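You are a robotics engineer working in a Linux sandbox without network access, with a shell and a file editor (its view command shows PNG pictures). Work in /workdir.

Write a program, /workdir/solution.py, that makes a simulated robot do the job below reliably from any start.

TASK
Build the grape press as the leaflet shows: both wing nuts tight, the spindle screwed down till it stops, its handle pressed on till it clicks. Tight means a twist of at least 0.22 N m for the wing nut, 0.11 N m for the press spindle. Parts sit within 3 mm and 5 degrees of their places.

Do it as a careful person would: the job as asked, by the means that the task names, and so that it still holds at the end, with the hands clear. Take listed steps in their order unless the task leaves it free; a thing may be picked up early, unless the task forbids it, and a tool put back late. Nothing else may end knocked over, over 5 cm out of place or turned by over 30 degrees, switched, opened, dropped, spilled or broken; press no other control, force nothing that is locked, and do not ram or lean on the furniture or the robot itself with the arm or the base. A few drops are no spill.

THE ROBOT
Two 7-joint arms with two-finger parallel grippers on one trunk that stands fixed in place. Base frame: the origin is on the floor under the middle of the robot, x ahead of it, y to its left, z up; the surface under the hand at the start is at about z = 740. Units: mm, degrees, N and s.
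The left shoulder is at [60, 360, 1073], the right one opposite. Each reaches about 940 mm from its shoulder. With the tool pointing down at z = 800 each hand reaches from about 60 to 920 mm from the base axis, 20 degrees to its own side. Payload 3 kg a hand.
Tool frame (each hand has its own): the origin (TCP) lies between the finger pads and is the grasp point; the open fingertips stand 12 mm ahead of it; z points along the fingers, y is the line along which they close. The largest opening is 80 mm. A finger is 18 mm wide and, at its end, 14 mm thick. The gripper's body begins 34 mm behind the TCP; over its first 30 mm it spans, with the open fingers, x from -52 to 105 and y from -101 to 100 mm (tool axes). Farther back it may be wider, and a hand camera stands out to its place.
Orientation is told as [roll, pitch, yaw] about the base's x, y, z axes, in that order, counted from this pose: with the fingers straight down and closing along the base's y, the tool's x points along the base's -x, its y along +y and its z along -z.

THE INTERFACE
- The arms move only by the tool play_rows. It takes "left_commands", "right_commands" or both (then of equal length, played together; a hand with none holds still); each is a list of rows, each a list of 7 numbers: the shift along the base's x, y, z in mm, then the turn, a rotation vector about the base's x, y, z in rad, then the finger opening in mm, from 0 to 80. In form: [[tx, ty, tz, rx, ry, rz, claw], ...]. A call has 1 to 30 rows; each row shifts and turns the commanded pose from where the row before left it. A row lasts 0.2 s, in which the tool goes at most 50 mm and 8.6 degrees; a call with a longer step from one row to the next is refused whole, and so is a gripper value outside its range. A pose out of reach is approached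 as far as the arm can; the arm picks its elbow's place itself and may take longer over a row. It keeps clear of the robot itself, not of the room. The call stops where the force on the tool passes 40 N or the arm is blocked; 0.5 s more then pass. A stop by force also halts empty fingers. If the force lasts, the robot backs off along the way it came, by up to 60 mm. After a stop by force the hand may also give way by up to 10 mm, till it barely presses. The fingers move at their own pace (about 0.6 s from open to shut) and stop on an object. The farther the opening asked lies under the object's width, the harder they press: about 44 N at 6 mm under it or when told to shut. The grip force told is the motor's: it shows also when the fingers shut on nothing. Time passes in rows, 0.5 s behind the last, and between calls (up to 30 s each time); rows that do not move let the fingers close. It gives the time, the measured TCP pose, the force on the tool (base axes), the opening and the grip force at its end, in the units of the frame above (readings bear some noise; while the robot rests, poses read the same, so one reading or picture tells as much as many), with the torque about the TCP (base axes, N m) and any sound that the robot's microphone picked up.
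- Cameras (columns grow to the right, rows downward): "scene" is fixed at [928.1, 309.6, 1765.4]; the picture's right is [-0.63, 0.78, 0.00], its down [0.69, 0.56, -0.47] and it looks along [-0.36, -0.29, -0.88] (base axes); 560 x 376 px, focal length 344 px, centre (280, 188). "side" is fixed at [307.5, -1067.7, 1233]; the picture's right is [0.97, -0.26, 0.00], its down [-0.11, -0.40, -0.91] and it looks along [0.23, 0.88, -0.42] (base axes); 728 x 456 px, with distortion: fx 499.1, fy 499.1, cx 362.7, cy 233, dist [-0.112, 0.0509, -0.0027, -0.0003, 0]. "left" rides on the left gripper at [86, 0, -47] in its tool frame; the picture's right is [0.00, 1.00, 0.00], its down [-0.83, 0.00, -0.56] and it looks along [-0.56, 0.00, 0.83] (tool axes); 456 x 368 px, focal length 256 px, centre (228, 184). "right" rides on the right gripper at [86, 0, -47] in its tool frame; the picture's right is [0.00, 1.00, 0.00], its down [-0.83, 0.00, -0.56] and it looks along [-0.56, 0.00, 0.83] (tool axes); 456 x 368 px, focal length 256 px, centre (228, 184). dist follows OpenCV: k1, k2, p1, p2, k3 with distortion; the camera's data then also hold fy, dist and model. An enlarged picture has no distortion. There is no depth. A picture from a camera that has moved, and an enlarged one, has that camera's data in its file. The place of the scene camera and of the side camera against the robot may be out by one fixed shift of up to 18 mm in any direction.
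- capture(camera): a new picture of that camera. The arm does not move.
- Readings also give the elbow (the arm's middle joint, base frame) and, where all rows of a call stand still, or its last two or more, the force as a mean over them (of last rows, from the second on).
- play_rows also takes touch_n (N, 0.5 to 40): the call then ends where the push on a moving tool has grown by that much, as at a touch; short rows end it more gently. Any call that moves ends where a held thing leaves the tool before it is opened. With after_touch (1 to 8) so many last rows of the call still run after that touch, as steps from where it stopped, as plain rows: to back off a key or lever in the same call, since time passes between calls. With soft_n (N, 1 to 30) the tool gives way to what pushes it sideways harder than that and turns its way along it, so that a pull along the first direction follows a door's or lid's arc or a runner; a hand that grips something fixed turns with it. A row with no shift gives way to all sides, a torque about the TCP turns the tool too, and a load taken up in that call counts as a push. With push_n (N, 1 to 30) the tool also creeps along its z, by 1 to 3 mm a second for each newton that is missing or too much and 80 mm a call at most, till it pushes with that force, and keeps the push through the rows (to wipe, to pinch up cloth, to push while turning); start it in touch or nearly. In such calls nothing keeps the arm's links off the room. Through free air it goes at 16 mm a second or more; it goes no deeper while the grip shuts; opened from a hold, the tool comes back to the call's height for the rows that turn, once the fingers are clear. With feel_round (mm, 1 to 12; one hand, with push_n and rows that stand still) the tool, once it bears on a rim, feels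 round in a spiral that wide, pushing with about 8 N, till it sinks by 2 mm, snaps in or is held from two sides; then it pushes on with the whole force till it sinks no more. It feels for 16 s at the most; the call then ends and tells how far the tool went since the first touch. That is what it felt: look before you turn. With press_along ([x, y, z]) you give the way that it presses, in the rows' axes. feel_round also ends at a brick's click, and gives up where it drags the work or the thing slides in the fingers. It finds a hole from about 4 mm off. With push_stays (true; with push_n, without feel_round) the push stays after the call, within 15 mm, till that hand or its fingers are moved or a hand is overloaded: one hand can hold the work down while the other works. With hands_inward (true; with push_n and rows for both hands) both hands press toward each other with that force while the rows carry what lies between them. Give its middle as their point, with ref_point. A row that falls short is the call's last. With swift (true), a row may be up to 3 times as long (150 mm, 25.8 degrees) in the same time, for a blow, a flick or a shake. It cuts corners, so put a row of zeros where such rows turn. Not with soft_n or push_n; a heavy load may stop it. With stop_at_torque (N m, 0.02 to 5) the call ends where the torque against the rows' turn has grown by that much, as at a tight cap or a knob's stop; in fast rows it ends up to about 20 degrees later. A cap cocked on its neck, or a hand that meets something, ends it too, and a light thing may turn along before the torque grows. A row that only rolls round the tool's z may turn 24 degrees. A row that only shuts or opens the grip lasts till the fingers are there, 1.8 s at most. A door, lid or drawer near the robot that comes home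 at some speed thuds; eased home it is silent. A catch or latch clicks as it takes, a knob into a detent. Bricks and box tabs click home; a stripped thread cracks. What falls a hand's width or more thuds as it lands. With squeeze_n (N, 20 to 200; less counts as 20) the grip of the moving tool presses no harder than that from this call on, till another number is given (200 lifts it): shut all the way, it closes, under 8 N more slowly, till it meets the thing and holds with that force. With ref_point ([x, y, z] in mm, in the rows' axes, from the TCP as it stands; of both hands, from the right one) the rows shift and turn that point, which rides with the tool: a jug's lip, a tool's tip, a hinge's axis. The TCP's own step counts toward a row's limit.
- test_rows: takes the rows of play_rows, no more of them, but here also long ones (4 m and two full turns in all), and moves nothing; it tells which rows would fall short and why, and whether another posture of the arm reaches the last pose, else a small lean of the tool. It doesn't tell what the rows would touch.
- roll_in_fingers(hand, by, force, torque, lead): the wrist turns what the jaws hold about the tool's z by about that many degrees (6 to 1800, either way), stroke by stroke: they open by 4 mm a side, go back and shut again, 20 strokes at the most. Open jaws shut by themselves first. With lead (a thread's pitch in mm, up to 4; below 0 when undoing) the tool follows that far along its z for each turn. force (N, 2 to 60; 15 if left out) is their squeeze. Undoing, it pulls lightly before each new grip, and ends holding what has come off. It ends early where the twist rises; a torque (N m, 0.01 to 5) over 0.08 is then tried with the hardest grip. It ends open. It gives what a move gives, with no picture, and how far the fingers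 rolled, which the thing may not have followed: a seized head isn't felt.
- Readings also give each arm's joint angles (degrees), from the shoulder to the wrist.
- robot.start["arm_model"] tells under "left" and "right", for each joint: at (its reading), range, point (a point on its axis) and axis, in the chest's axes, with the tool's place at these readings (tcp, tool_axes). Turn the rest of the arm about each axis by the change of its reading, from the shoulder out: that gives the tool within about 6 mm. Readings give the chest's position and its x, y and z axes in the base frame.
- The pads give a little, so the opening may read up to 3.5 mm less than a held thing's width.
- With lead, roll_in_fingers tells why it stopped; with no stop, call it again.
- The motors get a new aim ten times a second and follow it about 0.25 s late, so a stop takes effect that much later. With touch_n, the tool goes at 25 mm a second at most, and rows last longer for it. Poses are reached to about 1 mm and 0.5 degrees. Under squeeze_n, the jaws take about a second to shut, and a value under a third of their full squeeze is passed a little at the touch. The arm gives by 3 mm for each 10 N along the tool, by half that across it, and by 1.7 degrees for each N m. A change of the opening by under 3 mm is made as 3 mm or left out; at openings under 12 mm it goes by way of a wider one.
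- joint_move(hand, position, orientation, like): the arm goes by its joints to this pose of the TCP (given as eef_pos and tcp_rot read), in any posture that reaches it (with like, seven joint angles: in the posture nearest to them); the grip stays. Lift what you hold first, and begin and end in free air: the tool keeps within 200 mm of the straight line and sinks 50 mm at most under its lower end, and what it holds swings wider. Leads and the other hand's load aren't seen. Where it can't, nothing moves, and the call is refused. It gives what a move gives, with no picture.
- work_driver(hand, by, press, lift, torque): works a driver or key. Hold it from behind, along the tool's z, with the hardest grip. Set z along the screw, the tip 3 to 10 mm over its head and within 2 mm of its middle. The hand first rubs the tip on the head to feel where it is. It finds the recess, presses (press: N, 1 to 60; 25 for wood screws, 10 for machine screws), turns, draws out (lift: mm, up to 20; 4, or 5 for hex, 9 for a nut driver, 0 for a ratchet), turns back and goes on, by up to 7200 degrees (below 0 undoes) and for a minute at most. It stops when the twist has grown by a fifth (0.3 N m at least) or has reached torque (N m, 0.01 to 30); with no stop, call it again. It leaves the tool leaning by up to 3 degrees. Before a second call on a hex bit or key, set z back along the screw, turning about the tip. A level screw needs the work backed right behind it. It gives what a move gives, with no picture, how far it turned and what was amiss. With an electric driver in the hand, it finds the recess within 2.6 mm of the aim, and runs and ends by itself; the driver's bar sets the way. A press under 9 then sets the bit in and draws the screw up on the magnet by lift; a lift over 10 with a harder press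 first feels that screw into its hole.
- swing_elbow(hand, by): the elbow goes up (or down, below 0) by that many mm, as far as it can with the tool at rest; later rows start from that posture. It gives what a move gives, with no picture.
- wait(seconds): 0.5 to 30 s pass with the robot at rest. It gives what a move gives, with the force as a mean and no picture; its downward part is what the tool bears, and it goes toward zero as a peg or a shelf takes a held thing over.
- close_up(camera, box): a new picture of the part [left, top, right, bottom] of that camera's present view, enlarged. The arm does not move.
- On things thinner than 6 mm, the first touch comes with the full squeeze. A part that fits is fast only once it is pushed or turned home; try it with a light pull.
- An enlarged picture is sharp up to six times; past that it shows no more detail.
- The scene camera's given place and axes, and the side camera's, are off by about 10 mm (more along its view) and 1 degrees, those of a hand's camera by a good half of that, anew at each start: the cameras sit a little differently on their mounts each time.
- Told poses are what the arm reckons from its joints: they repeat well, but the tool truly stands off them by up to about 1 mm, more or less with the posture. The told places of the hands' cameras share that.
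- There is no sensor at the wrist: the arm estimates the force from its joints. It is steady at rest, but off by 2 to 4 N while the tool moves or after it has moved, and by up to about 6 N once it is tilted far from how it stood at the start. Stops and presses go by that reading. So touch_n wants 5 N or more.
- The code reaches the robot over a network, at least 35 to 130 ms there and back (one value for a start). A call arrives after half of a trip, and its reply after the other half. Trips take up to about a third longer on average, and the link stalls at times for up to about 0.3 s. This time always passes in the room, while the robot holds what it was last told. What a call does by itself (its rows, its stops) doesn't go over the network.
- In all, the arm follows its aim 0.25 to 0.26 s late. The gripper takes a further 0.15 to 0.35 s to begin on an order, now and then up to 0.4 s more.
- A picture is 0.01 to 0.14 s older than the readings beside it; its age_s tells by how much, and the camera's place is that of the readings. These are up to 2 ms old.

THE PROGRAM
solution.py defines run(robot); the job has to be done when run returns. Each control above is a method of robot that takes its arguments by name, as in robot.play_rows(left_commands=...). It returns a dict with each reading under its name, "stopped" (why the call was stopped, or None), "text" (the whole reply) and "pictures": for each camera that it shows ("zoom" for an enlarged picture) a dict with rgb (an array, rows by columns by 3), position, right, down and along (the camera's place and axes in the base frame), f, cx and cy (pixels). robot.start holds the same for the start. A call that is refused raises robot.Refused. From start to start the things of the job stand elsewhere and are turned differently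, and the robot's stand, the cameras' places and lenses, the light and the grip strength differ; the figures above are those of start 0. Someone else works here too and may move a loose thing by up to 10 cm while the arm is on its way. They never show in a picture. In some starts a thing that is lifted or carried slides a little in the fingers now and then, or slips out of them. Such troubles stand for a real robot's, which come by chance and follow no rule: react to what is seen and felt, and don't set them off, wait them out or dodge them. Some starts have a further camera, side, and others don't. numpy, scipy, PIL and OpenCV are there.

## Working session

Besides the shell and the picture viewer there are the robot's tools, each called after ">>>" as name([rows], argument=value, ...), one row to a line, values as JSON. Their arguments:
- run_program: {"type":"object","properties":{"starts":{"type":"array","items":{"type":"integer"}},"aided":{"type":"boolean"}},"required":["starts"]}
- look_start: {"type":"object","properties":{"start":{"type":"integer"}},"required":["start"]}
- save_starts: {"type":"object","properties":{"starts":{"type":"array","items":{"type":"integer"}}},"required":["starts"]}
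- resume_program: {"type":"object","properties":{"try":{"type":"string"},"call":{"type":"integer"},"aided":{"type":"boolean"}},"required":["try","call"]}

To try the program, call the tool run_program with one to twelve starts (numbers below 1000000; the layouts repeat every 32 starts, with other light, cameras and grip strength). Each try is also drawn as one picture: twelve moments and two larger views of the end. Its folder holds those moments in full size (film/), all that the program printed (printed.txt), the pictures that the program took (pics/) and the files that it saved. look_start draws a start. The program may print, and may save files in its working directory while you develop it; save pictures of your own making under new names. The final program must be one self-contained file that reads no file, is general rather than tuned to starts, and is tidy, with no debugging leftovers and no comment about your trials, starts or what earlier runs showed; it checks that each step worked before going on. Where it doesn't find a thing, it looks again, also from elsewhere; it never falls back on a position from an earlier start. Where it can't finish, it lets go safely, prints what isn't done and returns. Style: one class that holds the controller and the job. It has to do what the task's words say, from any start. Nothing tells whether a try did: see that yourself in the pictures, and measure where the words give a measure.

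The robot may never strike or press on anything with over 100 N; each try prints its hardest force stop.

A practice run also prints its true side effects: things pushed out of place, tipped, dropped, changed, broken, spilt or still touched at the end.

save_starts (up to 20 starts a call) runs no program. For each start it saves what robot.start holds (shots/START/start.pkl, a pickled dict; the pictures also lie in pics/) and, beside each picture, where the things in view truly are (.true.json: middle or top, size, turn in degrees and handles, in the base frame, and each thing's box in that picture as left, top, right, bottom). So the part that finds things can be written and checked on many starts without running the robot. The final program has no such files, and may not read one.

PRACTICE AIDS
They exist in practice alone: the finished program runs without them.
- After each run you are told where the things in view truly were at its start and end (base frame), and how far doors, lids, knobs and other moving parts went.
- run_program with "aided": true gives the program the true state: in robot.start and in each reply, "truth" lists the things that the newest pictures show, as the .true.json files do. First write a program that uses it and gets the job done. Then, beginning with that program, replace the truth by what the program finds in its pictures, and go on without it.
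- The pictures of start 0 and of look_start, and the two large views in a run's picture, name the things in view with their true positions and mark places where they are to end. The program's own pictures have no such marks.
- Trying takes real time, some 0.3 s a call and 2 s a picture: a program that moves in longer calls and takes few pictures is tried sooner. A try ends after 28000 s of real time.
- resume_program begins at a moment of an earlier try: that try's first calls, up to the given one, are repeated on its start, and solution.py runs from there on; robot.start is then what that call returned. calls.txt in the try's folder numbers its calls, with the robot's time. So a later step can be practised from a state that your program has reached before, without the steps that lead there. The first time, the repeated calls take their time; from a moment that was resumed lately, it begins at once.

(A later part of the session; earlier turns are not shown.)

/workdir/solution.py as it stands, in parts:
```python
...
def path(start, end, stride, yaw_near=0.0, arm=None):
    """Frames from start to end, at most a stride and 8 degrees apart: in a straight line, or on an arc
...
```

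View /workdir/runs/038_start122/film.png

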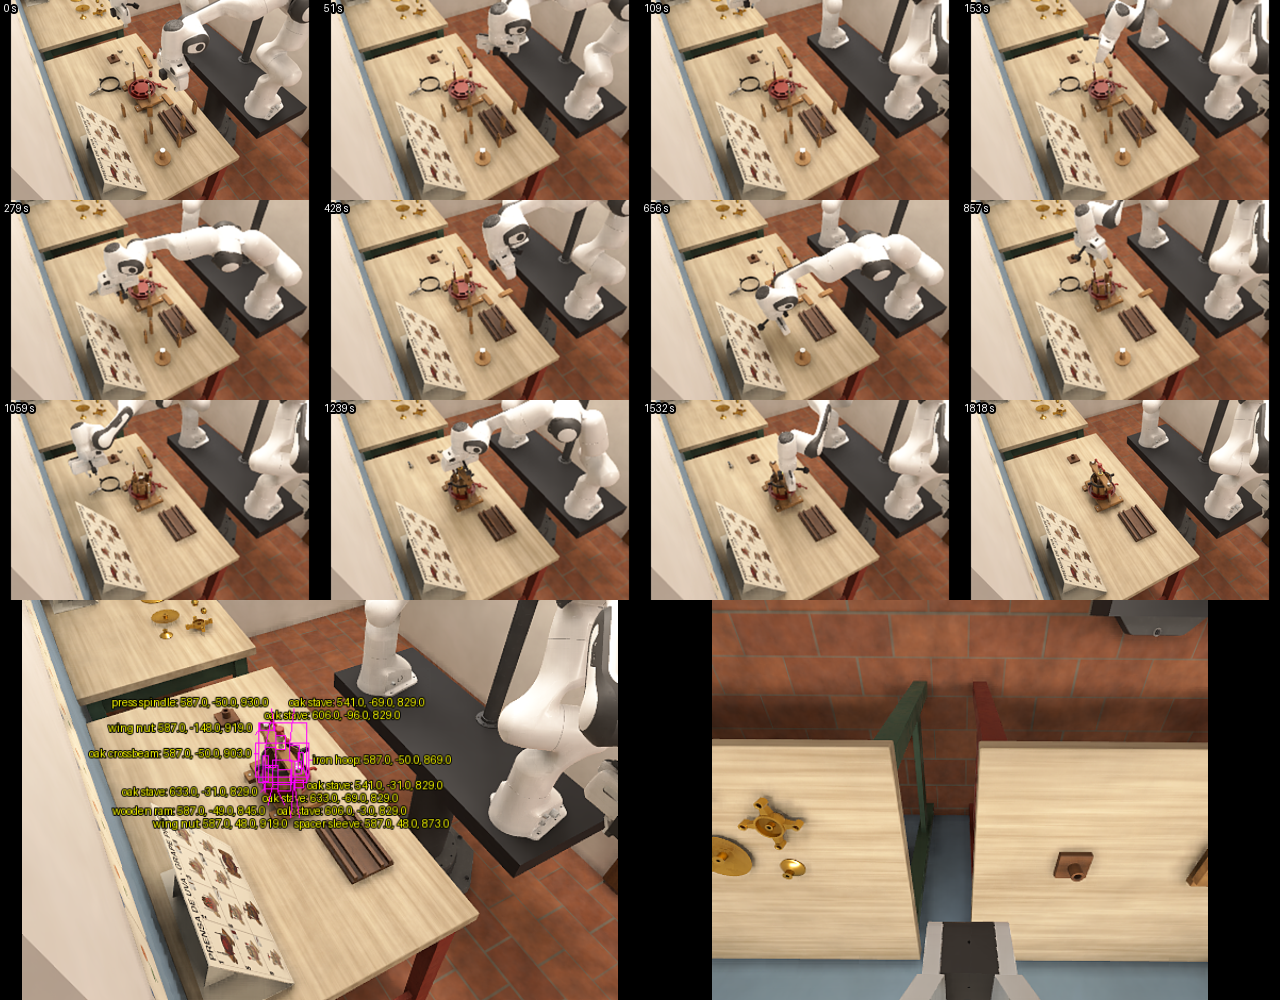

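View /workdir/tmp/end038_hand.png

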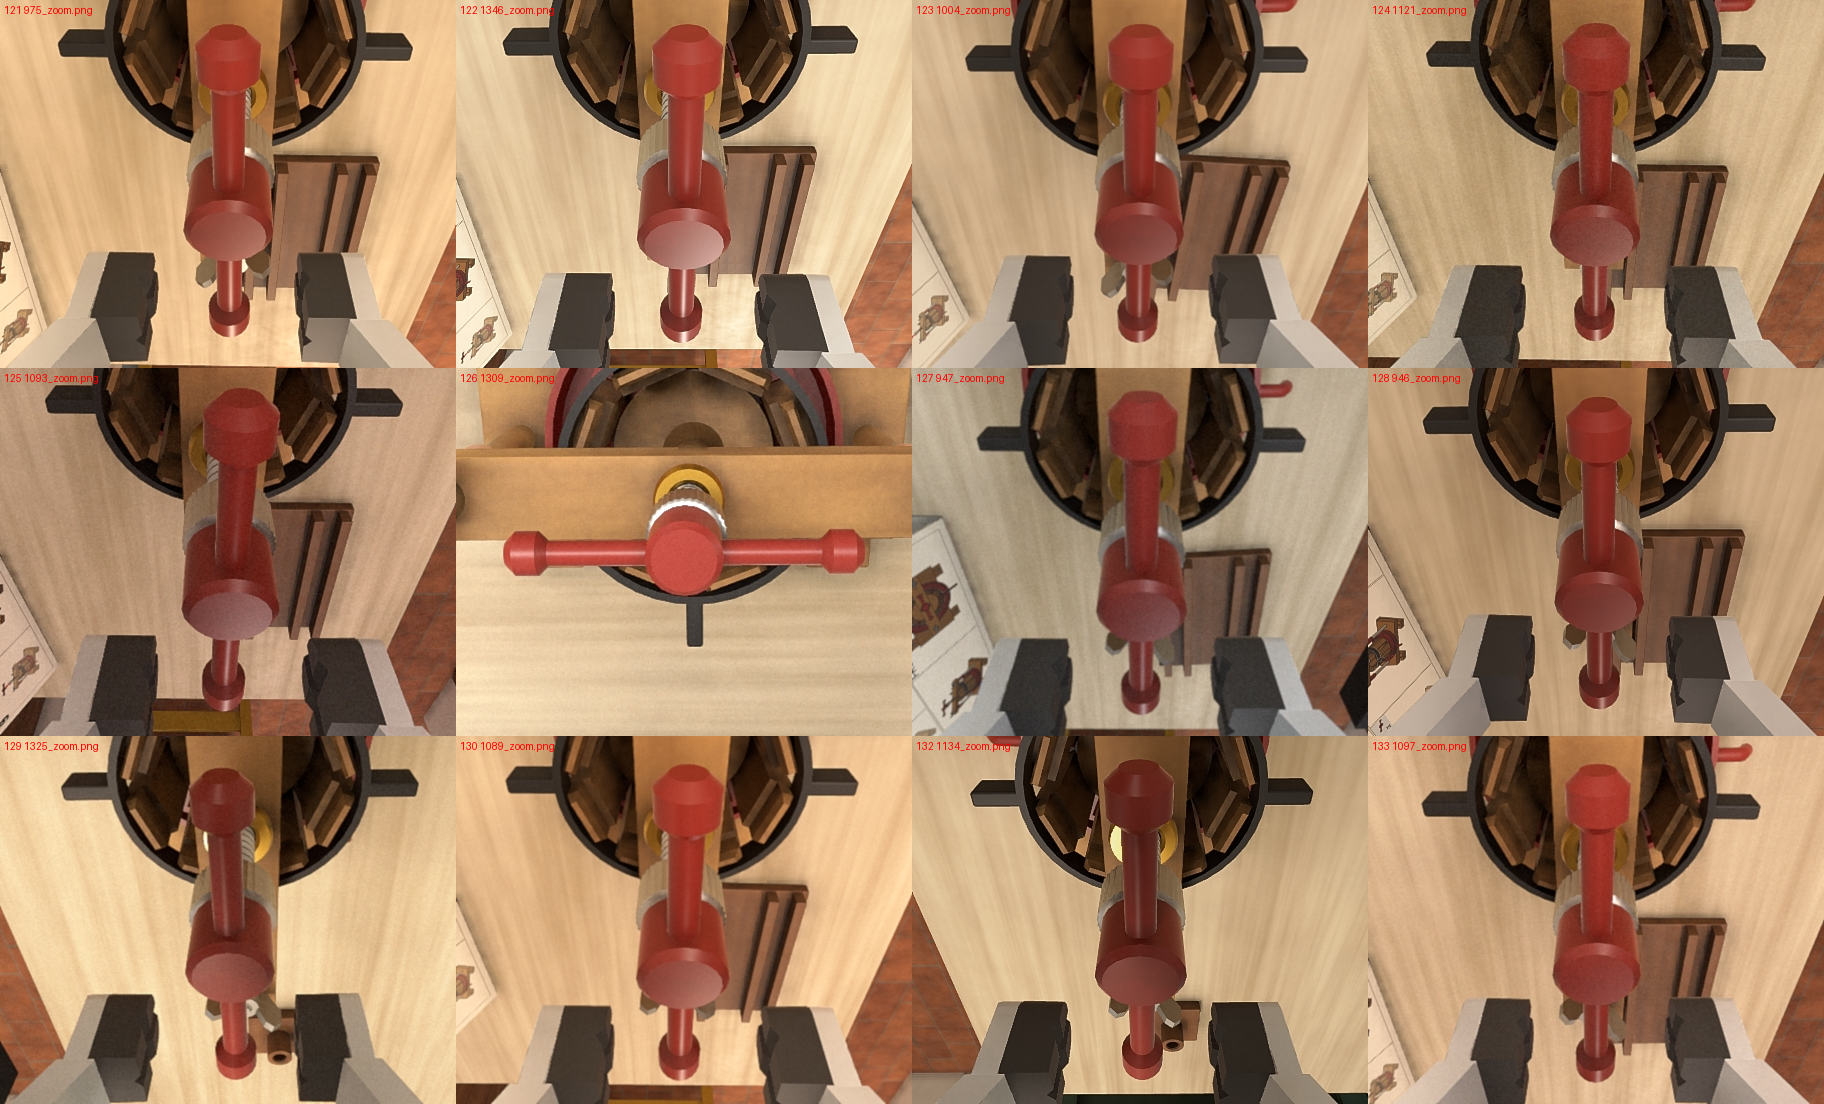

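```bash
cd /workdir && head -n 30 runs/038_start122/calls.txt | cut -c1-200; echo ...; sed -n 1195,1330p solution.py
```

```text
1 4.2 s play_rows
2 5.0 s play_rows
3 6.3 s swing_elbow
4 7.1 s play_rows
5 10.5 s play_rows
6 10.6 s capture
7 13.8 s play_rows
8 13.9 s capture
9 14.0 s close_up
10 17.4 s play_rows
11 17.4 s capture
12 17.5 s close_up
13 20.9 s play_rows
14 22.0 s play_rows
15 22.9 s swing_elbow
16 24.7 s play_rows
17 24.7 s capture
18 24.8 s close_up
19 28.4 s play_rows
20 29.6 s play_rows
21 30.4 s swing_elbow
22 32.2 s play_rows
23 32.2 s capture
24 32.3 s close_up
25 35.7 s play_rows
26 36.9 s play_rows
27 38.5 s swing_elbow
28 40.2 s play_rows
29 40.3 s capture
30 40.3 s close_up
...
class PressBuilder:
    """Builds the grape press with the robot's two hands, one at work at a time."""

    def __init__(self, robot):
        self.robot = robot
        self.reading = dict(robot.start)
        self.arms = {hand: arm_of(robot.start["arm_model"][hand], robot.start["chest position"]) for hand in HANDS}
        self.opening = {hand: 80.0 for hand in HANDS}
        self.mount = {hand: np.eye(4) for hand in HANDS}
        self.tint = {hand: bench_tint([robot.start["pictures"][hand]["rgb"]]) for hand in HANDS}
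        self.hand, self.held = "right", None
        self.aim = self.pose()
        self.fixed, self.loose, self.bench = [], [], None
        self.mapped, self.inspected, self.heard = None, None, ""
        self.doubts, self.doubted, self.shunned, self.searches = [], [], [], 0
        self.bound_for, self.balks = self.aim, []

    # What is known of the scene.

    def things(self, but=None):
        return [thing for thing in self.fixed + self.loose if thing is not but]

    def first(self, kind):
        return next((thing for thing in self.fixed if thing.kind == kind), None)

    def relief(self, but=None):
        key = b"".join(thing.frame.tobytes() for thing in self.things(but))
        if self.mapped is None or self.mapped[0] != key:
            self.mapped = key, relief_of(self.things(but))
        return self.mapped[1]

    # Moving the hand that is at work.

    def call(self, control, **arguments):
        reply = getattr(self.robot, control)(**arguments)
        self.reading.update(reply)
        self.heard += str(reply.get("heard") or "")
        return reply

    def read(self, name):
        return np.array(self.reading[f"{self.hand}_{name}"])

    def pose(self):
        rotation = Rotation.from_euler("xyz", self.read("tcp_rot"), degrees=True)
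        return shift(self.read("eef_pos")) @ spin(rotation.as_rotvec()) @ DOWN

    def play(self, frames, rest=0, **options):
        """Moves the tool's aim through the frames and lets it rest for some rows.  Tells why it was stopped, or None."""
        opening = self.opening[self.hand]
        rows = rows_of(self.aim, frames, opening) + [[0.0] * 6 + [opening]] * rest
        for first in range(0, len(rows), 30):
            reply = self.call("play_rows", **{self.hand + "_commands": rows[first:first + 30]}, **options)
            if reply["stopped"] or "out of reach" in reply["text"]:
                self.aim = self.pose()
                if not reply["stopped"]:
                    raise RuntimeError("the arm fell short")
                return reply["stopped"]
        self.aim = self.pose() if "push_n" in options else [self.aim, *frames][-1]
        return None

    def jaws(self, opening):
        self.opening[self.hand] = float(opening)
        self.play([], rest=1)

    def feel_toward(self, goal, force=8):
        """Moves slowly in a straight line, slowest near its end.  Tells whether it touched something."""
        frames = path(self.aim, goal, 2.5)
        return bool(self.play(frames[3:-6:4] + frames[-6:], touch_n=force))

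    def glide(self, frames, rest=0):
        """Moves through free air, and raises where the tool does not arrive."""
        goal = [self.aim, *frames][-1]
        for _ in range(3):
            stopped = self.play(frames, rest)
            miss = max(gap_between(self.pose(), goal), 1.5 * angle_between(self.pose(), goal))
            if stopped or not 2 < miss < 15:
                break
            self.aim = self.pose()
            frames = path(self.aim, goal, 10)
        if stopped or miss > 5:
            raise RuntimeError(stopped or "the arm is held up")

    def posture(self, hand, frame, margin=6.0):
        return posture_for(self.arms[hand], SIDE[hand], frame, margin)

    def room_aside(self, hand, tool, joints):
        """How much room a hand and its wrist have to spare beside the two shoulders."""
        body, wrist = carry(tool, hand_skin(50)[1][::5])[:, :2], arm_pose(self.arms[hand], joints)[2][5][:2]
        own, other = (self.arms[side].shoulder[:2] for side in sorted(HANDS, key=lambda side: side != hand))
        return min(np.linalg.norm(body - own, axis=1).min() - 115, np.linalg.norm(body - other, axis=1).min() - 140,
                   np.linalg.norm(wrist - other) - 265)

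    def balk_cost(self, hand, tool):
        """A cost for each time that the hand has had trouble at such a frame, or near it."""
        aways = [(np.linalg.norm((frame - tool)[:2, 3]), angle_between(frame, tool)) for side, frame in self.balks if side == hand]
        return sum(12 * (gap < 30 and angle < 25) + 3 * (gap < 100) for gap, angle in aways)

    def within_reach(self, frame):
        """The frame, moved toward or away from the shoulder as far as the arm needs."""
        outward = turn("z", bearing(self.arms[self.hand], frame))[:3, 0]
        moved = (shift(outward * step) @ frame for step in sorted(range(-400, 201, 20), key=abs))
        return next((near for near in moved if self.posture(self.hand, near, 12) is not None), None)

    def safe_level(self):
        """The level that is over all loose things, wherever they may be."""
        if self.first("leaflet") is None:
            return BENCH_Z + 290
        tops = [carry(thing.frame, SHAPES[thing.kind].corners)[:, 2].max() for thing in self.loose if thing is not self.held]
        tops += [BENCH_Z + SHAPES[kind].corners[:, 2].max() for kind in ("stand", *self.missing())]
        return min(max(tops), BENCH_Z + 95) + 20

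    def over(self, frame, more=0):
        """The frame, raised till the arm and what it holds are well over everything, or by more than that."""
        points = [*hand_skin(round(max(self.opening[self.hand], 50)))]
        if self.held:
            points.append(carry(inverse(self.held.grip.frame), SHAPES[self.held.kind].skin))
        points = carry(frame, np.vstack(points))
        joints = self.posture(self.hand, frame)
        if joints is not None:
            points = np.vstack([points, wrist_skin(self.arms[self.hand], joints)])
        rise = max(self.safe_level() - points[:, 2].min(), -headroom(self.relief(self.held)[-1], points))
        return shift(0, 0, max(0, rise + more)) @ frame

    def travel(self, goal, rest=0):
        """Takes the tool round the shoulder and over all that is in the way, to a frame that is over everything."""
        start, posture, self.bound_for = self.aim, self.posture(self.hand, goal), goal
        roll = 0.0 if posture is None else np.degrees(posture[6]) - self.read("joint angles")[6]
        frames = [start, *path(start, goal, 38, SIDE[self.hand] * roll, self.arms[self.hand])]
        rises, rows = np.array([self.over(frame)[2, 3] - frame[2, 3] for frame in frames]), np.arange(len(frames))
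        needs = np.where(rises > 2, rises + [frame[2, 3] for frame in frames], 0)
        heights = (needs - 25 * np.maximum(np.abs(rows - rows[:, None]) - 1, 0)).max(axis=1)
        frames = [shift(0, 0, max(0, height - frame[2, 3])) @ frame for frame, height in zip(frames, heights)]
        self.glide(path(start, frames[0], 20) + frames[1:] + path(frames[-1], goal, 20), rest)
        if self.wound_up() > 20:
            self.raise_elbow(rest)
```

```bash
cd /workdir && python - <<'E'
from PIL import Image, ImageDraw
import glob,os
for s in (122,126,129):
    fs=sorted(glob.glob(f'runs/038_start{s}/film/*.png'))
    fs=[fs[0]]+fs[4:]
    M=Image.new('RGB',(640*3,400*3),'white')
    for i,f in enumerate(fs):
        im=Image.open(f).convert('RGB')
        ImageDraw.Draw(im).text((4,14),f'{s} '+os.path.basename(f),fill='red')
        M.paste(im,((i%3)*640,(i//3)*400))
    M.save(f'tmp/film038_{s}.png')
E
sed -n 1330,1760p solution.py
```

```text
    def raise_elbow(self, rest):
        """Swings the elbow up.  The tool dips while it swings, so it is lifted for that."""
        start = self.aim
        self.glide(path(start, self.over(start, 50), 20))
        with suppress(self.robot.Refused):
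            self.call("swing_elbow", hand=self.hand, by=400)
        self.glide(path(self.aim, start, 20), rest)

    def wound_up(self):
        """How far the shoulder's joints are from those of the easy posture."""
        easy = self.posture(self.hand, self.aim)
        return 0.0 if easy is None else np.abs(np.degrees(easy) - self.read("joint angles"))[:3].max()

    def park(self):
        """Takes the hand out of the way and unwinds the arm.  Where the usual way is barred, the arm goes by its joints."""
        goal = tool_frame((250, 680 * SIDE[self.hand], 1130))
        try:
            self.travel(goal)
        except RuntimeError:
            self.play(path(self.aim, shift(0, 0, max(0, goal[2, 3] - self.aim[2, 3])) @ self.aim, 20))
        if self.aim[2, 3] > goal[2, 3] - 30 and (self.wound_up() > 20 or gap_between(self.aim, goal) > 5):
            with suppress(self.robot.Refused):
                self.call("joint_move", hand=self.hand, position=goal[:3, 3].tolist(), orientation=[0, 0, 0],
                          like=np.degrees(self.posture(self.hand, goal)).tolist())
            self.aim = self.pose()
        if gap_between(self.aim, goal) > 30:
            raise RuntimeError("the arm does not get out of the way")

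    def work_with(self, hand):
        if hand != self.hand or self.wound_up() > 70:
            self.park()
        if hand != self.hand:
            self.hand = hand
            self.aim = self.pose()

    # Looking.

    def view_of(self, picture):
        view = make_view(picture, self.tint[self.hand], self.mount[self.hand])
        view.screens = [(FINGERS[side], self.pose() @ shift(0, side * self.read("finger_gap") / 2, 0)) for side in (-1, 1)]
        return view

    def snap(self):
        return self.view_of(self.call("capture", camera=self.hand)["pictures"][self.hand])

    def enlarge(self, box):
        return self.view_of(self.call("close_up", camera=self.hand, box=[float(edge) for edge in box])["pictures"]["zoom"])

    def fine_view(self):
        view = self.snap()
        width, height = view.size // 2
        return mosaic(view, [self.enlarge((left, top, left + width, top + height)) for left in (0, width) for top in (0, height)])

    def zoom_on(self, view, points, border=6):
        """An enlarged picture of the part of a view that holds the points."""
        pixels = np.clip(project(view, points)[0], 0, view.size)
        low, high = pixels.min(0) - border, pixels.max(0) + border
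        size = view.size * np.clip(((high - low) / view.size).max(), 1 / 5, 1)
        if size[0] > 0.85 * view.size[0]:
            return view
        corner = np.clip((low + high - size) / 2, 0, view.size - size)
        zoom = self.enlarge((*corner, *(corner + size)))
        (left, top), (right, bottom) = np.round([corner, corner + size]).astype(int)
        zoom.bench[0] = view.bench[0] + np.log((zoom.rgb.mean() + 6) / (view.rgb[top:bottom, left:right].mean() + 6))
        return zoom

    def stops_round(self, points, distance, count, but=None):
        """Frames of the tool whose camera sees the points, from directions as unlike as can be."""
        middle, options = points.mean(axis=0), []
        for yaw in range(0, 360, 30):
            for pitch in (15, -10, 35):
                tool = self.over(tool_for_sight(middle, distance, yaw, pitch))
                joints, eye = self.posture(self.hand, tool, 12), carry(tool, CAMERA)
                if joints is not None and unit(middle - eye) @ tool[:3, :3] @ SIGHT > 0.92 and self.room_aside(self.hand, tool, joints) > 40:
                    seen = unhidden(Item(frame=shift(eye)), points, placed(self.things(but))).mean()
                    worth = seen + 0.3 * (pitch == 15) - 0.1 * self.balk_cost(self.hand, tool)
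                    options.append(Item(tool=tool, sight=unit(middle - eye), roll=joints[6], merit=worth))
        chosen = []
        for _ in range(min(count, len(options))):
            chosen.append(max(options, key=lambda stop: stop.merit + 2 * min(
                [np.linalg.norm(stop.sight - other.sight) for other in chosen] + [0.6])))
        return [stop.tool for stop in sorted(chosen, key=lambda stop: stop.roll, reverse=self.read("joint angles")[6] > -45)]

    def nearest_hand(self, point):
        """The hand that is best placed to look at a point."""
        return min(HANDS, key=lambda hand: np.linalg.norm(self.arms[hand].shoulder - point) - 150 * (hand == self.hand))

    def go_look(self, stop):
        """Travels to a stop of the camera, or as far as the arm gets."""
        try:
            self.travel(stop, rest=3)
        except RuntimeError:
            if self.reading["stopped"]:
                raise
            self.balks.append((self.hand, stop))
            self.play([], rest=3)

    def locate_base(self):
        """Where the red pan of the press stands out as a disc."""
        grid = np.dstack(np.meshgrid(np.arange(150, 950, 4.0), np.arange(-600, 600, 4.0), BENCH_Z + 57))
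        radius = np.hypot(*np.mgrid[-28:29, -28:29])
        disc, ring = radius < 19, (radius > 22) & (radius < 28)
        for hand, y in (("left", 30), ("right", -30), ("right", -330), ("left", 330)):
            self.work_with(hand)
            self.go_look(tool_for_camera((530, y, 1290), 0, 32))
            view = self.snap()
            self.tint[hand] = view.bench[1:] = bench_tint([view.raw])
            pixels = project(view, grid)[0]
            red = cv2.remap(paint_likeness(RED, tones(smoothed(view.rgb, 1)) - view.bench), np.float32(pixels), None, cv2.INTER_LINEAR)
            scores = cv2.filter2D(red * in_picture(view, pixels), -1, disc / disc.sum() - ring / ring.sum())
            if scores.max() > 0.4:
                return grid.reshape(-1, 3)[scores.argmax()]
        raise RuntimeError("the press base is not in sight")

    def survey_views(self, middle, variant=0):
        """Fine views of the bench on the working hand's side of the press; each variant has stops of its own."""
        side, views = SIDE[self.hand], []
        stops = SURVEY + np.random.default_rng(variant).uniform(-1, 1, (len(SURVEY), 3)) * (70, 70, 25) * bool(variant)
        for x, y, yaw in stops[::1 if abs(self.pose()[1, 3] - middle[1]) > 350 else -1]:
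            stop = self.within_reach(tool_for_camera((middle[0] + x, middle[1] + side * y, 1135), side * yaw, 14))
            if stop is not None:
                self.go_look(self.over(stop))
                views.append(self.fine_view())
        return views

    def calibration_views(self, middle):
        side, views = SIDE[self.hand], []
        for yaw, pitch, distance in CALIBRATION[::-side]:
            stop = tool_for_sight(middle, distance, heading(middle - self.arms[self.hand].shoulder) + side * yaw, pitch)
            stop = self.within_reach(self.over(stop))
            if stop is not None:
                self.go_look(stop)
                views.append(self.snap())
                views.append(self.zoom_on(views[-1], middle + lathe((85, 0))))
        return views

    def survey(self):
        """Finds the base, calibrates both cameras on it, and finds the bench and all that is on it."""
        middle, views, bases = self.locate_base(), [], []
        for hand in sorted(HANDS, key=lambda hand: hand != self.hand):
            self.work_with(hand)
            if views:
                wide, near = self.survey_views(middle), self.calibration_views(middle)
            else:
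                near, wide = self.calibration_views(middle), self.survey_views(middle)
            self.tint[hand] = bench_tint([view.raw for view in wide])
            for view in near + wide:
                view.bench[1:] = self.tint[hand]
            bases.append(calibrate(list({id(view): view for view in near + wide}.values()), shift(*middle[:2], BENCH_Z)))
            if bases[-1].score < 0.42:
                raise RuntimeError("the press base does not look as it should")
            self.mount[hand] = inverse(wide[0].told) @ wide[0].frame
            views += wide + near[::2]
        base = shift(*np.mean([found.frame[:2, 3] for found in bases], axis=0), BENCH_Z)
        base = base @ turn("z", np.mean([heading(found.frame[:, 0]) for found in bases]))
        self.bench = bench_top(views, base)
        self.fixed = [Item(kind="base", frame=base, resting=True), *find_leaflet(views, base)]
        self.take_stock(views, *self.bench)

    def take_stock(self, views, low, high, top=112):
        """Checks the loose things between two corners against the views, and looks there for what is missing."""
        for thing in list(self.loose):
            if inside_by((low, high), middle_of(thing)) > 20:
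                near = best_views(views, carry(thing.frame, probes_of(thing.kind).inner[:12]), 6)
                seen = prove(near, thing, 4, placed(self.things(thing)), 250)
                if seen.score < 0.7 * PROOF[thing.kind]:
                    self.forget(thing)
        low, high = np.maximum(low, self.bench[0]), np.minimum(high, self.bench[1])
        box, strictness = (np.r_[low, BENCH_Z], np.r_[high, BENCH_Z + top]), 1 - 0.05 * self.searches
        for thing in find_things(views, self.missing(), self.things(), self.bench, *box, strictness):
            thing.frame, thing.shut_in, thing.moves, thing.looks = tidied(thing.kind, thing.frame), None, 0, 0
            (self.fixed if thing.kind in FIXTURES else self.loose).append(thing)

    def forget(self, thing):
        self.loose = [other for other in self.loose if other is not thing]

    def lose(self, thing, point):
        """Forgets where a thing is, and notes where to look for it."""
        self.forget(thing)
        self.doubts.append(point)

    def look_round(self, point):
        """Takes stock of the things round a point."""
        self.work_with(self.nearest_hand(point))
        self.opening[self.hand], views = 80.0, []
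        for stop in self.stops_round(np.r_[point[:2], BENCH_Z + 30] + lathe((90, 0), sides=8), 360, 5):
            self.go_look(stop)
            views.append(self.fine_view())
        by_press = np.linalg.norm((point - self.first("base").frame[:3, 3])[:2]) < 220
        self.take_stock(views, point[:2] - 160, point[:2] + 160, 250 if by_press else 112)

    def look_everywhere(self, variant):
        views = []
        for hand in sorted(HANDS, key=lambda hand: hand != self.hand):
            self.work_with(hand)
            self.opening[hand] = 80.0
            views += self.survey_views(self.first("base").frame[:3, 3], variant)
        self.take_stock(views, *self.bench)

    def close_view(self, thing):
        return self.zoom_on(self.snap(), carry(thing.frame, SHAPES[thing.kind].corners), 16)

    def bar_for(self, kind):
        """The least score of a close look.  It sinks where parts of a kind fail it, for the light may be poor."""
        return PROOF[kind] * (1.2 - 0.12 * min(self.doubted.count(kind), 3))

    def inspect(self, thing):
        """Corrects a loose thing's frame by looks from three sides.  Raises where it isn't there."""
        self.work_with(self.nearest_hand(middle_of(thing)))
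        views = []
        for stop in self.stops_round(carry(thing.frame, probes_of(thing.kind).inner[:30]), 210, 3, thing):
            self.go_look(stop)
            views.append(self.close_view(thing))
        others = placed(self.things(thing))
        seen = max((prove(views, guess, reach, others) for guess in [thing, *lookalikes(thing)] for reach in (3, 9)), key=merit)
        if seen.score < self.bar_for(thing.kind):
            self.doubted.append(thing.kind)
            self.lose(thing, middle_of(thing))
            raise RuntimeError(f"the {thing.kind} is not where it was")
        thing.frame, thing.resting, self.inspected = tidied(thing.kind, seen.frame), seen.resting, thing

    def confirm(self, thing):
        """Checks a loose thing's frame by one close look, or by more where that leaves a doubt.  Tells whether it held good."""
        view, others = self.close_view(thing), placed(self.things(thing))
        near, far = (prove([view], thing, reach, others) for reach in (2.5, 9))
        moved = far.score > near.score + 0.1
        thing.looks += 1
        if thing is self.inspected and thing.looks > 2:
            return True
        if moved or near.score < self.bar_for(thing.kind) * (0.5 if thing is self.inspected else 1):
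            self.inspect(thing)
            return False
        if thing.resting and thing is not self.inspected:
            thing.frame = tidied(thing.kind, near.frame)
        return True

    # Planning.

    def hold_cost(self, hand, tool, opening, relief, stroke=0):
        """What it costs to have a hand at a frame, to turn it there by a stroke and to lift it; inf where it can't be."""
        if lean_of(tool) > 61 or hand_headroom(relief, tool, opening) < -0.6:
            return np.inf
        joints = self.posture(hand, tool)
        aside = -1 if joints is None else self.room_aside(hand, tool, joints)
        if aside < 0:
            return np.inf
        wrist = wrist_skin(self.arms[hand], joints)
        if headroom(relief[2], wrist) < 5:
            return np.inf
        if any(self.posture(hand, shift(0, 0, rise) @ tool, 2) is None for rise in (90, max(0, 1000 - tool[2, 3]))):
            return np.inf
        turned = joints if not stroke else self.posture(hand, nudged(tool, np.radians([0, 0, 0, 0, 0, -stroke]), tool[:3, 3]))
        if turned is None or abs(turned[6] - joints[6]) > np.pi:
            return np.inf
        limits = np.degrees(np.abs(self.arms[hand].limits - np.array([joints, turned])[..., None]).min(axis=(0, 2)))
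        strain = max(0, 25 - (limits - (0, 0, 0, 20, 0, 0, 0)).min())
        tight = sum(hand_headroom(relief, tool, opening, grade) < -0.6 for grade in (1, 2))
        return (3 * tight + 0.2 * strain + 0.2 * max(0, 30 - headroom(relief[3], wrist)) + 0.15 * max(0, 60 - aside)
                + self.balk_cost(hand, tool))

    def picks(self, thing, suits, relief, slides):
        """The ways to pick a thing up with the grips that suit, each with the least that it costs; cheapest first."""
        if thing is self.held:
            yield from [Item(hand=self.hand, grip=thing.grip, slide=np.zeros(3), least=0, cost=0)] * bool(suits(thing.grip))
            return
        options = []
        for grip in filter(suits, all_grips(thing.kind)):
            tool = thing.frame @ grip.frame
            if tool[2, 2] < -0.49 and abs(tool[2, 1]) < 0.57:
                least = grip.cost + 0.12 * lean_of(tool) + 12 * abs(tool[2, 1])
                options += [(least + 2 * (hand != self.hand), hand, grip) for hand in HANDS
                            if np.linalg.norm(carry(tool, (0, 0, -207)) - self.arms[hand].shoulder) < 810]
        for least, hand, grip in sorted(options, key=lambda option: option[0]):
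            fitted = grip_with_room(thing, grip, relief)
            cost = self.hold_cost(hand, thing.frame @ fitted.frame, fitted.opening, relief) if fitted else np.inf
            for slide in slides * bool(cost < np.inf):
                if not slide.any() or self.hold_cost(hand, shift(slide) @ thing.frame @ fitted.frame, grip.width, relief) < np.inf:
                    yield Item(hand=hand, grip=fitted, slide=slide, least=least, cost=least + cost + fitted.cost - grip.cost)
                    break

    def best_move(self, kind, picks, seats, relief):
        """The cheapest of the picks together with a seat that it reaches, or None."""
        best, costs = Item(cost=np.inf), {}
        for pick in picks if seats else ():
            if pick.least + 1.5 + min(seat.cost for seat in seats) > best.cost:
                break
            for seat in seats * (seats[0].tips or hand_passes(seats[0].frame, kind, pick.grip.frame, pick.grip.width + 9)):
                for yaw in seat.yaws:
                    goal = seat.frame @ turn("z", yaw)
                    tool = goal @ pick.grip.frame
                    least = pick.cost + seat.cost + 0.12 * lean_of(tool)
                    if least + 0.5 < best.cost:
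                        release = pick.grip.width + (35 if seat.tips and abs(tool[2, 1]) < 0.1 else 9)
                        key = pick.hand, release, (np.round(tool, 1) + 0.0).tobytes()
                        if key not in costs:
                            costs[key] = self.hold_cost(pick.hand, tool, release - 1, relief, seat.stroke)
                        cost = least + costs[key]
                        if cost < best.cost and cost + seat.onward() < best.cost:
                            best = Item(**{**vars(pick), "seat": seat, "goal": goal, "release": release, "cost": cost + seat.onward()})
        return best if best.cost < np.inf else None

    def open_places(self, kind):
        """The places on the press that still lack a part of this kind."""
        taken = [thing.frame[:2, 3] for thing in self.fixed if thing.kind == kind]
        places = [self.first("base").frame @ place for place in STEPS[kind].places]
        return [place for place in places if all(np.linalg.norm(place[:2, 3] - other) > 15 for other in taken)]

    def press_to_come(self, kind):
        """The parts that the press will have gained when the last one of a kind is due."""
        kinds = list(STEPS)[:list(STEPS).index(kind) + (kind in COUNTS)]
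        return [Item(kind=earlier, frame=place) for earlier in kinds for place in self.open_places(earlier)]

    def press_seats(self, kind):
        step = STEPS[kind]
        return [Item(place=place, frame=place @ shift(0, 0, step.stop), entry=step.entry - step.stop, cost=0, onward=lambda: 0,
                     yaws=ROUND if kind in ("nut", *ALIKE) else (0, 180), stroke=FIRST_STROKE * (kind in THREADS), tips=False)
                for place in self.open_places(kind)]

    def mounting_hands(self, thing):
        """The hands that could take a part to the press, were it well placed for them."""
        grips = [Item(**{**vars(grip), "frame": grip.frame @ shift(0, 0, -2)}) for grip in all_grips(thing.kind)
                 if grip.mounts and grip.pitch < 16][:20]
        return [hand for hand in HANDS if self.best_move(thing.kind, [Item(hand=hand, grip=grip, least=0, cost=0) for grip in grips],
                                                         self.press_seats(thing.kind), self.relief(thing))]

    def bench_seats(self, thing, rest, tips):
        """Free places on the bench where a thing can rest so, or tip over, and from where a hand can take it on to the press."""
        body, base = SHAPES[thing.kind], self.first("base").frame[:3, 3]
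        relief = relief_of(self.things(thing) + self.press_to_come(thing.kind))
        hands = self.mounting_hands(thing) or HANDS
        ways = [turn("z", yaw) @ shift(carry(rest, body.middle) * (-1, -1, 0)) @ rest for yaw in range(0, 360, 30)]
        spots, spares = free_spots(relief, self.bench, [carry(way, body.skin) for way in ways])
        reaches = np.array([np.linalg.norm(spots - self.arms[hand].shoulder[:2], axis=1) for hand in hands])
        strain = np.abs(reaches - 540).min(axis=0)
        from_press, from_here = (np.linalg.norm(spots - point[:2], axis=1) for point in (base, middle_of(thing)))
        costs = (0.1 * np.maximum(100 - spares, 0) + 0.006 * (from_press + from_here) + 0.02 * np.maximum(strain - 60, 0)
                 + 0.1 * np.maximum(230 - from_press, 0) + 0.2 * np.maximum(100 - from_here, 0) + 1000 * ((strain > 200) | (spares < 18)))
        costs += sum(100 * (np.linalg.norm(spots - spot, axis=1) < 100) for spot in self.shunned)
        grips = sorted(all_grips(thing.kind), key=lambda grip: max(lean_of(rest @ grip.frame), grip.pitch) + 3 * grip.cost
                       + 100 * abs((rest @ grip.frame)[2, 1]))[:2 * (not tips)]

        def onward(frame):
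            fitted = filter(None, (grip_with_room(Item(kind=thing.kind, frame=frame), grip, relief) for grip in grips))
            return min([self.hold_cost(hand, frame @ grip.frame, grip.opening, relief) for grip in fitted for hand in hands] + [40 * (not tips)])

        seats = []
        while len(seats) < 120 and costs.min() < 1000:
            best = costs.min(axis=0).argmin()
            for way, cost in zip(ways, costs[:, best]):
                frame = shift(*spots[best], BENCH_Z) @ way
                seats += [Item(place=None, frame=frame, entry=0, cost=cost, onward=cache(partial(onward, frame)),
                               yaws=(0,), stroke=0, tips=tips)] * bool(cost < 1000)
            costs[:, np.linalg.norm(spots - spots[best], axis=1) < 90] = 1000
        return seats

    def move_to_bench(self, thing, rest, tips, relief, slides):
        """The best move that brings a thing to the bench, to rest so or to tip over from there.  Or None."""
        def suits(grip):
            tool = rest @ grip.frame
            if tool[2, 2] > -0.49 or not tips:
                return tool[2, 2] < -0.49 and abs(tool[2, 1]) < 0.57
            return carry(tool, box_corners(hand_boxes(grip.width + 8)))[..., 2].min() > -2

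        picks = list(islice(self.picks(thing, suits, relief, slides), 12))
        return self.best_move(thing.kind, picks, self.bench_seats(thing, rest, tips), relief) if picks else None

    def plan(self, thing, mount):
        """The next move for a thing: to its place if that is asked for and can be, else to where it is better to take,
        and more upright if that can be.  None where it can't be picked up."""
        kind, relief = thing.kind, self.relief(thing)
        slides = ways_out(thing, self.fixed, self.loose) if thing is not self.held else []
        if mount:
            move = self.best_move(kind, self.picks(thing, lambda grip: grip.mounts, relief, slides), self.press_seats(kind), relief)
            if move:
                return move
        rests = [tidied(kind, rest) for rest in probes_of(kind).rests if kind != "spindle" or 60 < tilt_of(rest) < 95]
        rests = [max((lying(kind, rest[2, :3] * (i, j, -1)) for i in (-1, 1) for j in (-1, 1)),
                     key=lambda way: way[2, :3] @ thing.frame[2, :3]) for rest in rests]
        nearest = max(rests, key=lambda rest: rest[2, :3] @ thing.frame[2, :3])
        ways = [(rest, False) for rest in sorted(rests, key=tilt_of) if rest is not nearest and tilt_of(rest) < tilt_of(thing.frame) - 45]
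        if kind in ("beam", "nut", "handle") and tilt_of(nearest) > 45:
            ways += [(frame, True) for frame in tipping_frames(thing)]
        if tilt_of(nearest) < 1:
            ways.insert(0, (nearest, False))
        else:
            ways += [(nearest, False), (lying(kind, -thing.frame[2, :3]), False)]
        return next(filter(None, (self.move_to_bench(thing, rest, tips, relief, slides) for rest, tips in ways)), None)

    def ease_of(self, thing, others):
        """The least that it costs to pick a thing up from among some others."""
        picks = self.picks(thing, lambda grip: True, relief_of(others), ways_out(thing, self.fixed, []))
        return min((pick.cost for pick in islice(picks, 10)), default=np.inf)

    def gets_shut_in(self, thing):
        """Whether the growing press will make a part much harder to pick up."""
        if thing.shut_in is None:
            later = self.ease_of(thing, self.fixed + self.press_to_come(thing.kind))
            thing.shut_in = later > 9 and later >= self.ease_of(thing, self.fixed) + 4
        return thing.shut_in

    def plan_drag(self, thing):
        """A move that drags a thing, under the shut fingertips, to where it can be picked up.  Or None."""
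        relief, points, near = self.relief(thing), skin_of(thing), neighbours(thing, self.things(), 110)
        touches = ((hand, tool, self.hold_cost(hand, tool, 0, relief)) for tool in touches_on(thing) for hand in HANDS)
        touches = sorted(islice((touch for touch in touches if touch[2] < np.inf), 40), key=lambda touch: touch[2] > 14)
        room = cv2.distanceTransform(np.uint8(relief[0] < points[:, 2].min() + 3), cv2.DIST_L2, 3) * CELL
        slides = [length * turn("z", yaw)[:3, 0] for length in (25, 45, 75, 110) for yaw in range(0, 360, 20)]
        slides.sort(key=lambda slide: 0.15 * np.linalg.norm(slide) - np.minimum(room[cells_of(points + slide)], 40).mean())
        for slide in slides:
            ways = (touch for touch in touches if all(
                self.hold_cost(touch[0], shift(share * slide) @ touch[1], 0, relief) < np.inf for share in (1, 0.3, 0.6)))
            if inside_by(self.bench, points + slide).min() > 20 and slides_free(points, slide, near) and (way := next(ways, None)):
                if self.ease_of(Item(kind=thing.kind, frame=shift(slide) @ thing.frame), self.fixed) < np.inf:
                    return Item(hand=way[0], grip=Item(frame=inverse(thing.frame) @ way[1], opening=0), slide=slide, seat=None)
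        return None

    def move_toward(self, thing, due, depth, stuck=None):
        """The thing to move, with its move, so as to get on with a thing: itself, or what is in its way.  Or None.
        A part that is stuck, and waits for this move, does not count as in the way."""
        close = [other for other in neighbours(thing, self.loose, 110) if other is not stuck]
        in_way = [other for other in neighbours(thing, close, 60) if catches_on(skin_of(thing), other, 0)]
        if not in_way:
            move = self.plan(thing, thing.kind == due)
            alone = self.ease_of(thing, self.fixed) if depth and not move else 0
            if alone == np.inf:
                move = self.plan_drag(thing)
            if move:
                return thing, move
            if depth and (alone == np.inf or alone < self.ease_of(thing, self.things(thing))):
                in_way = sorted(close, key=lambda other: self.ease_of(thing, [one for one in self.things(thing) if one is not other]))
```

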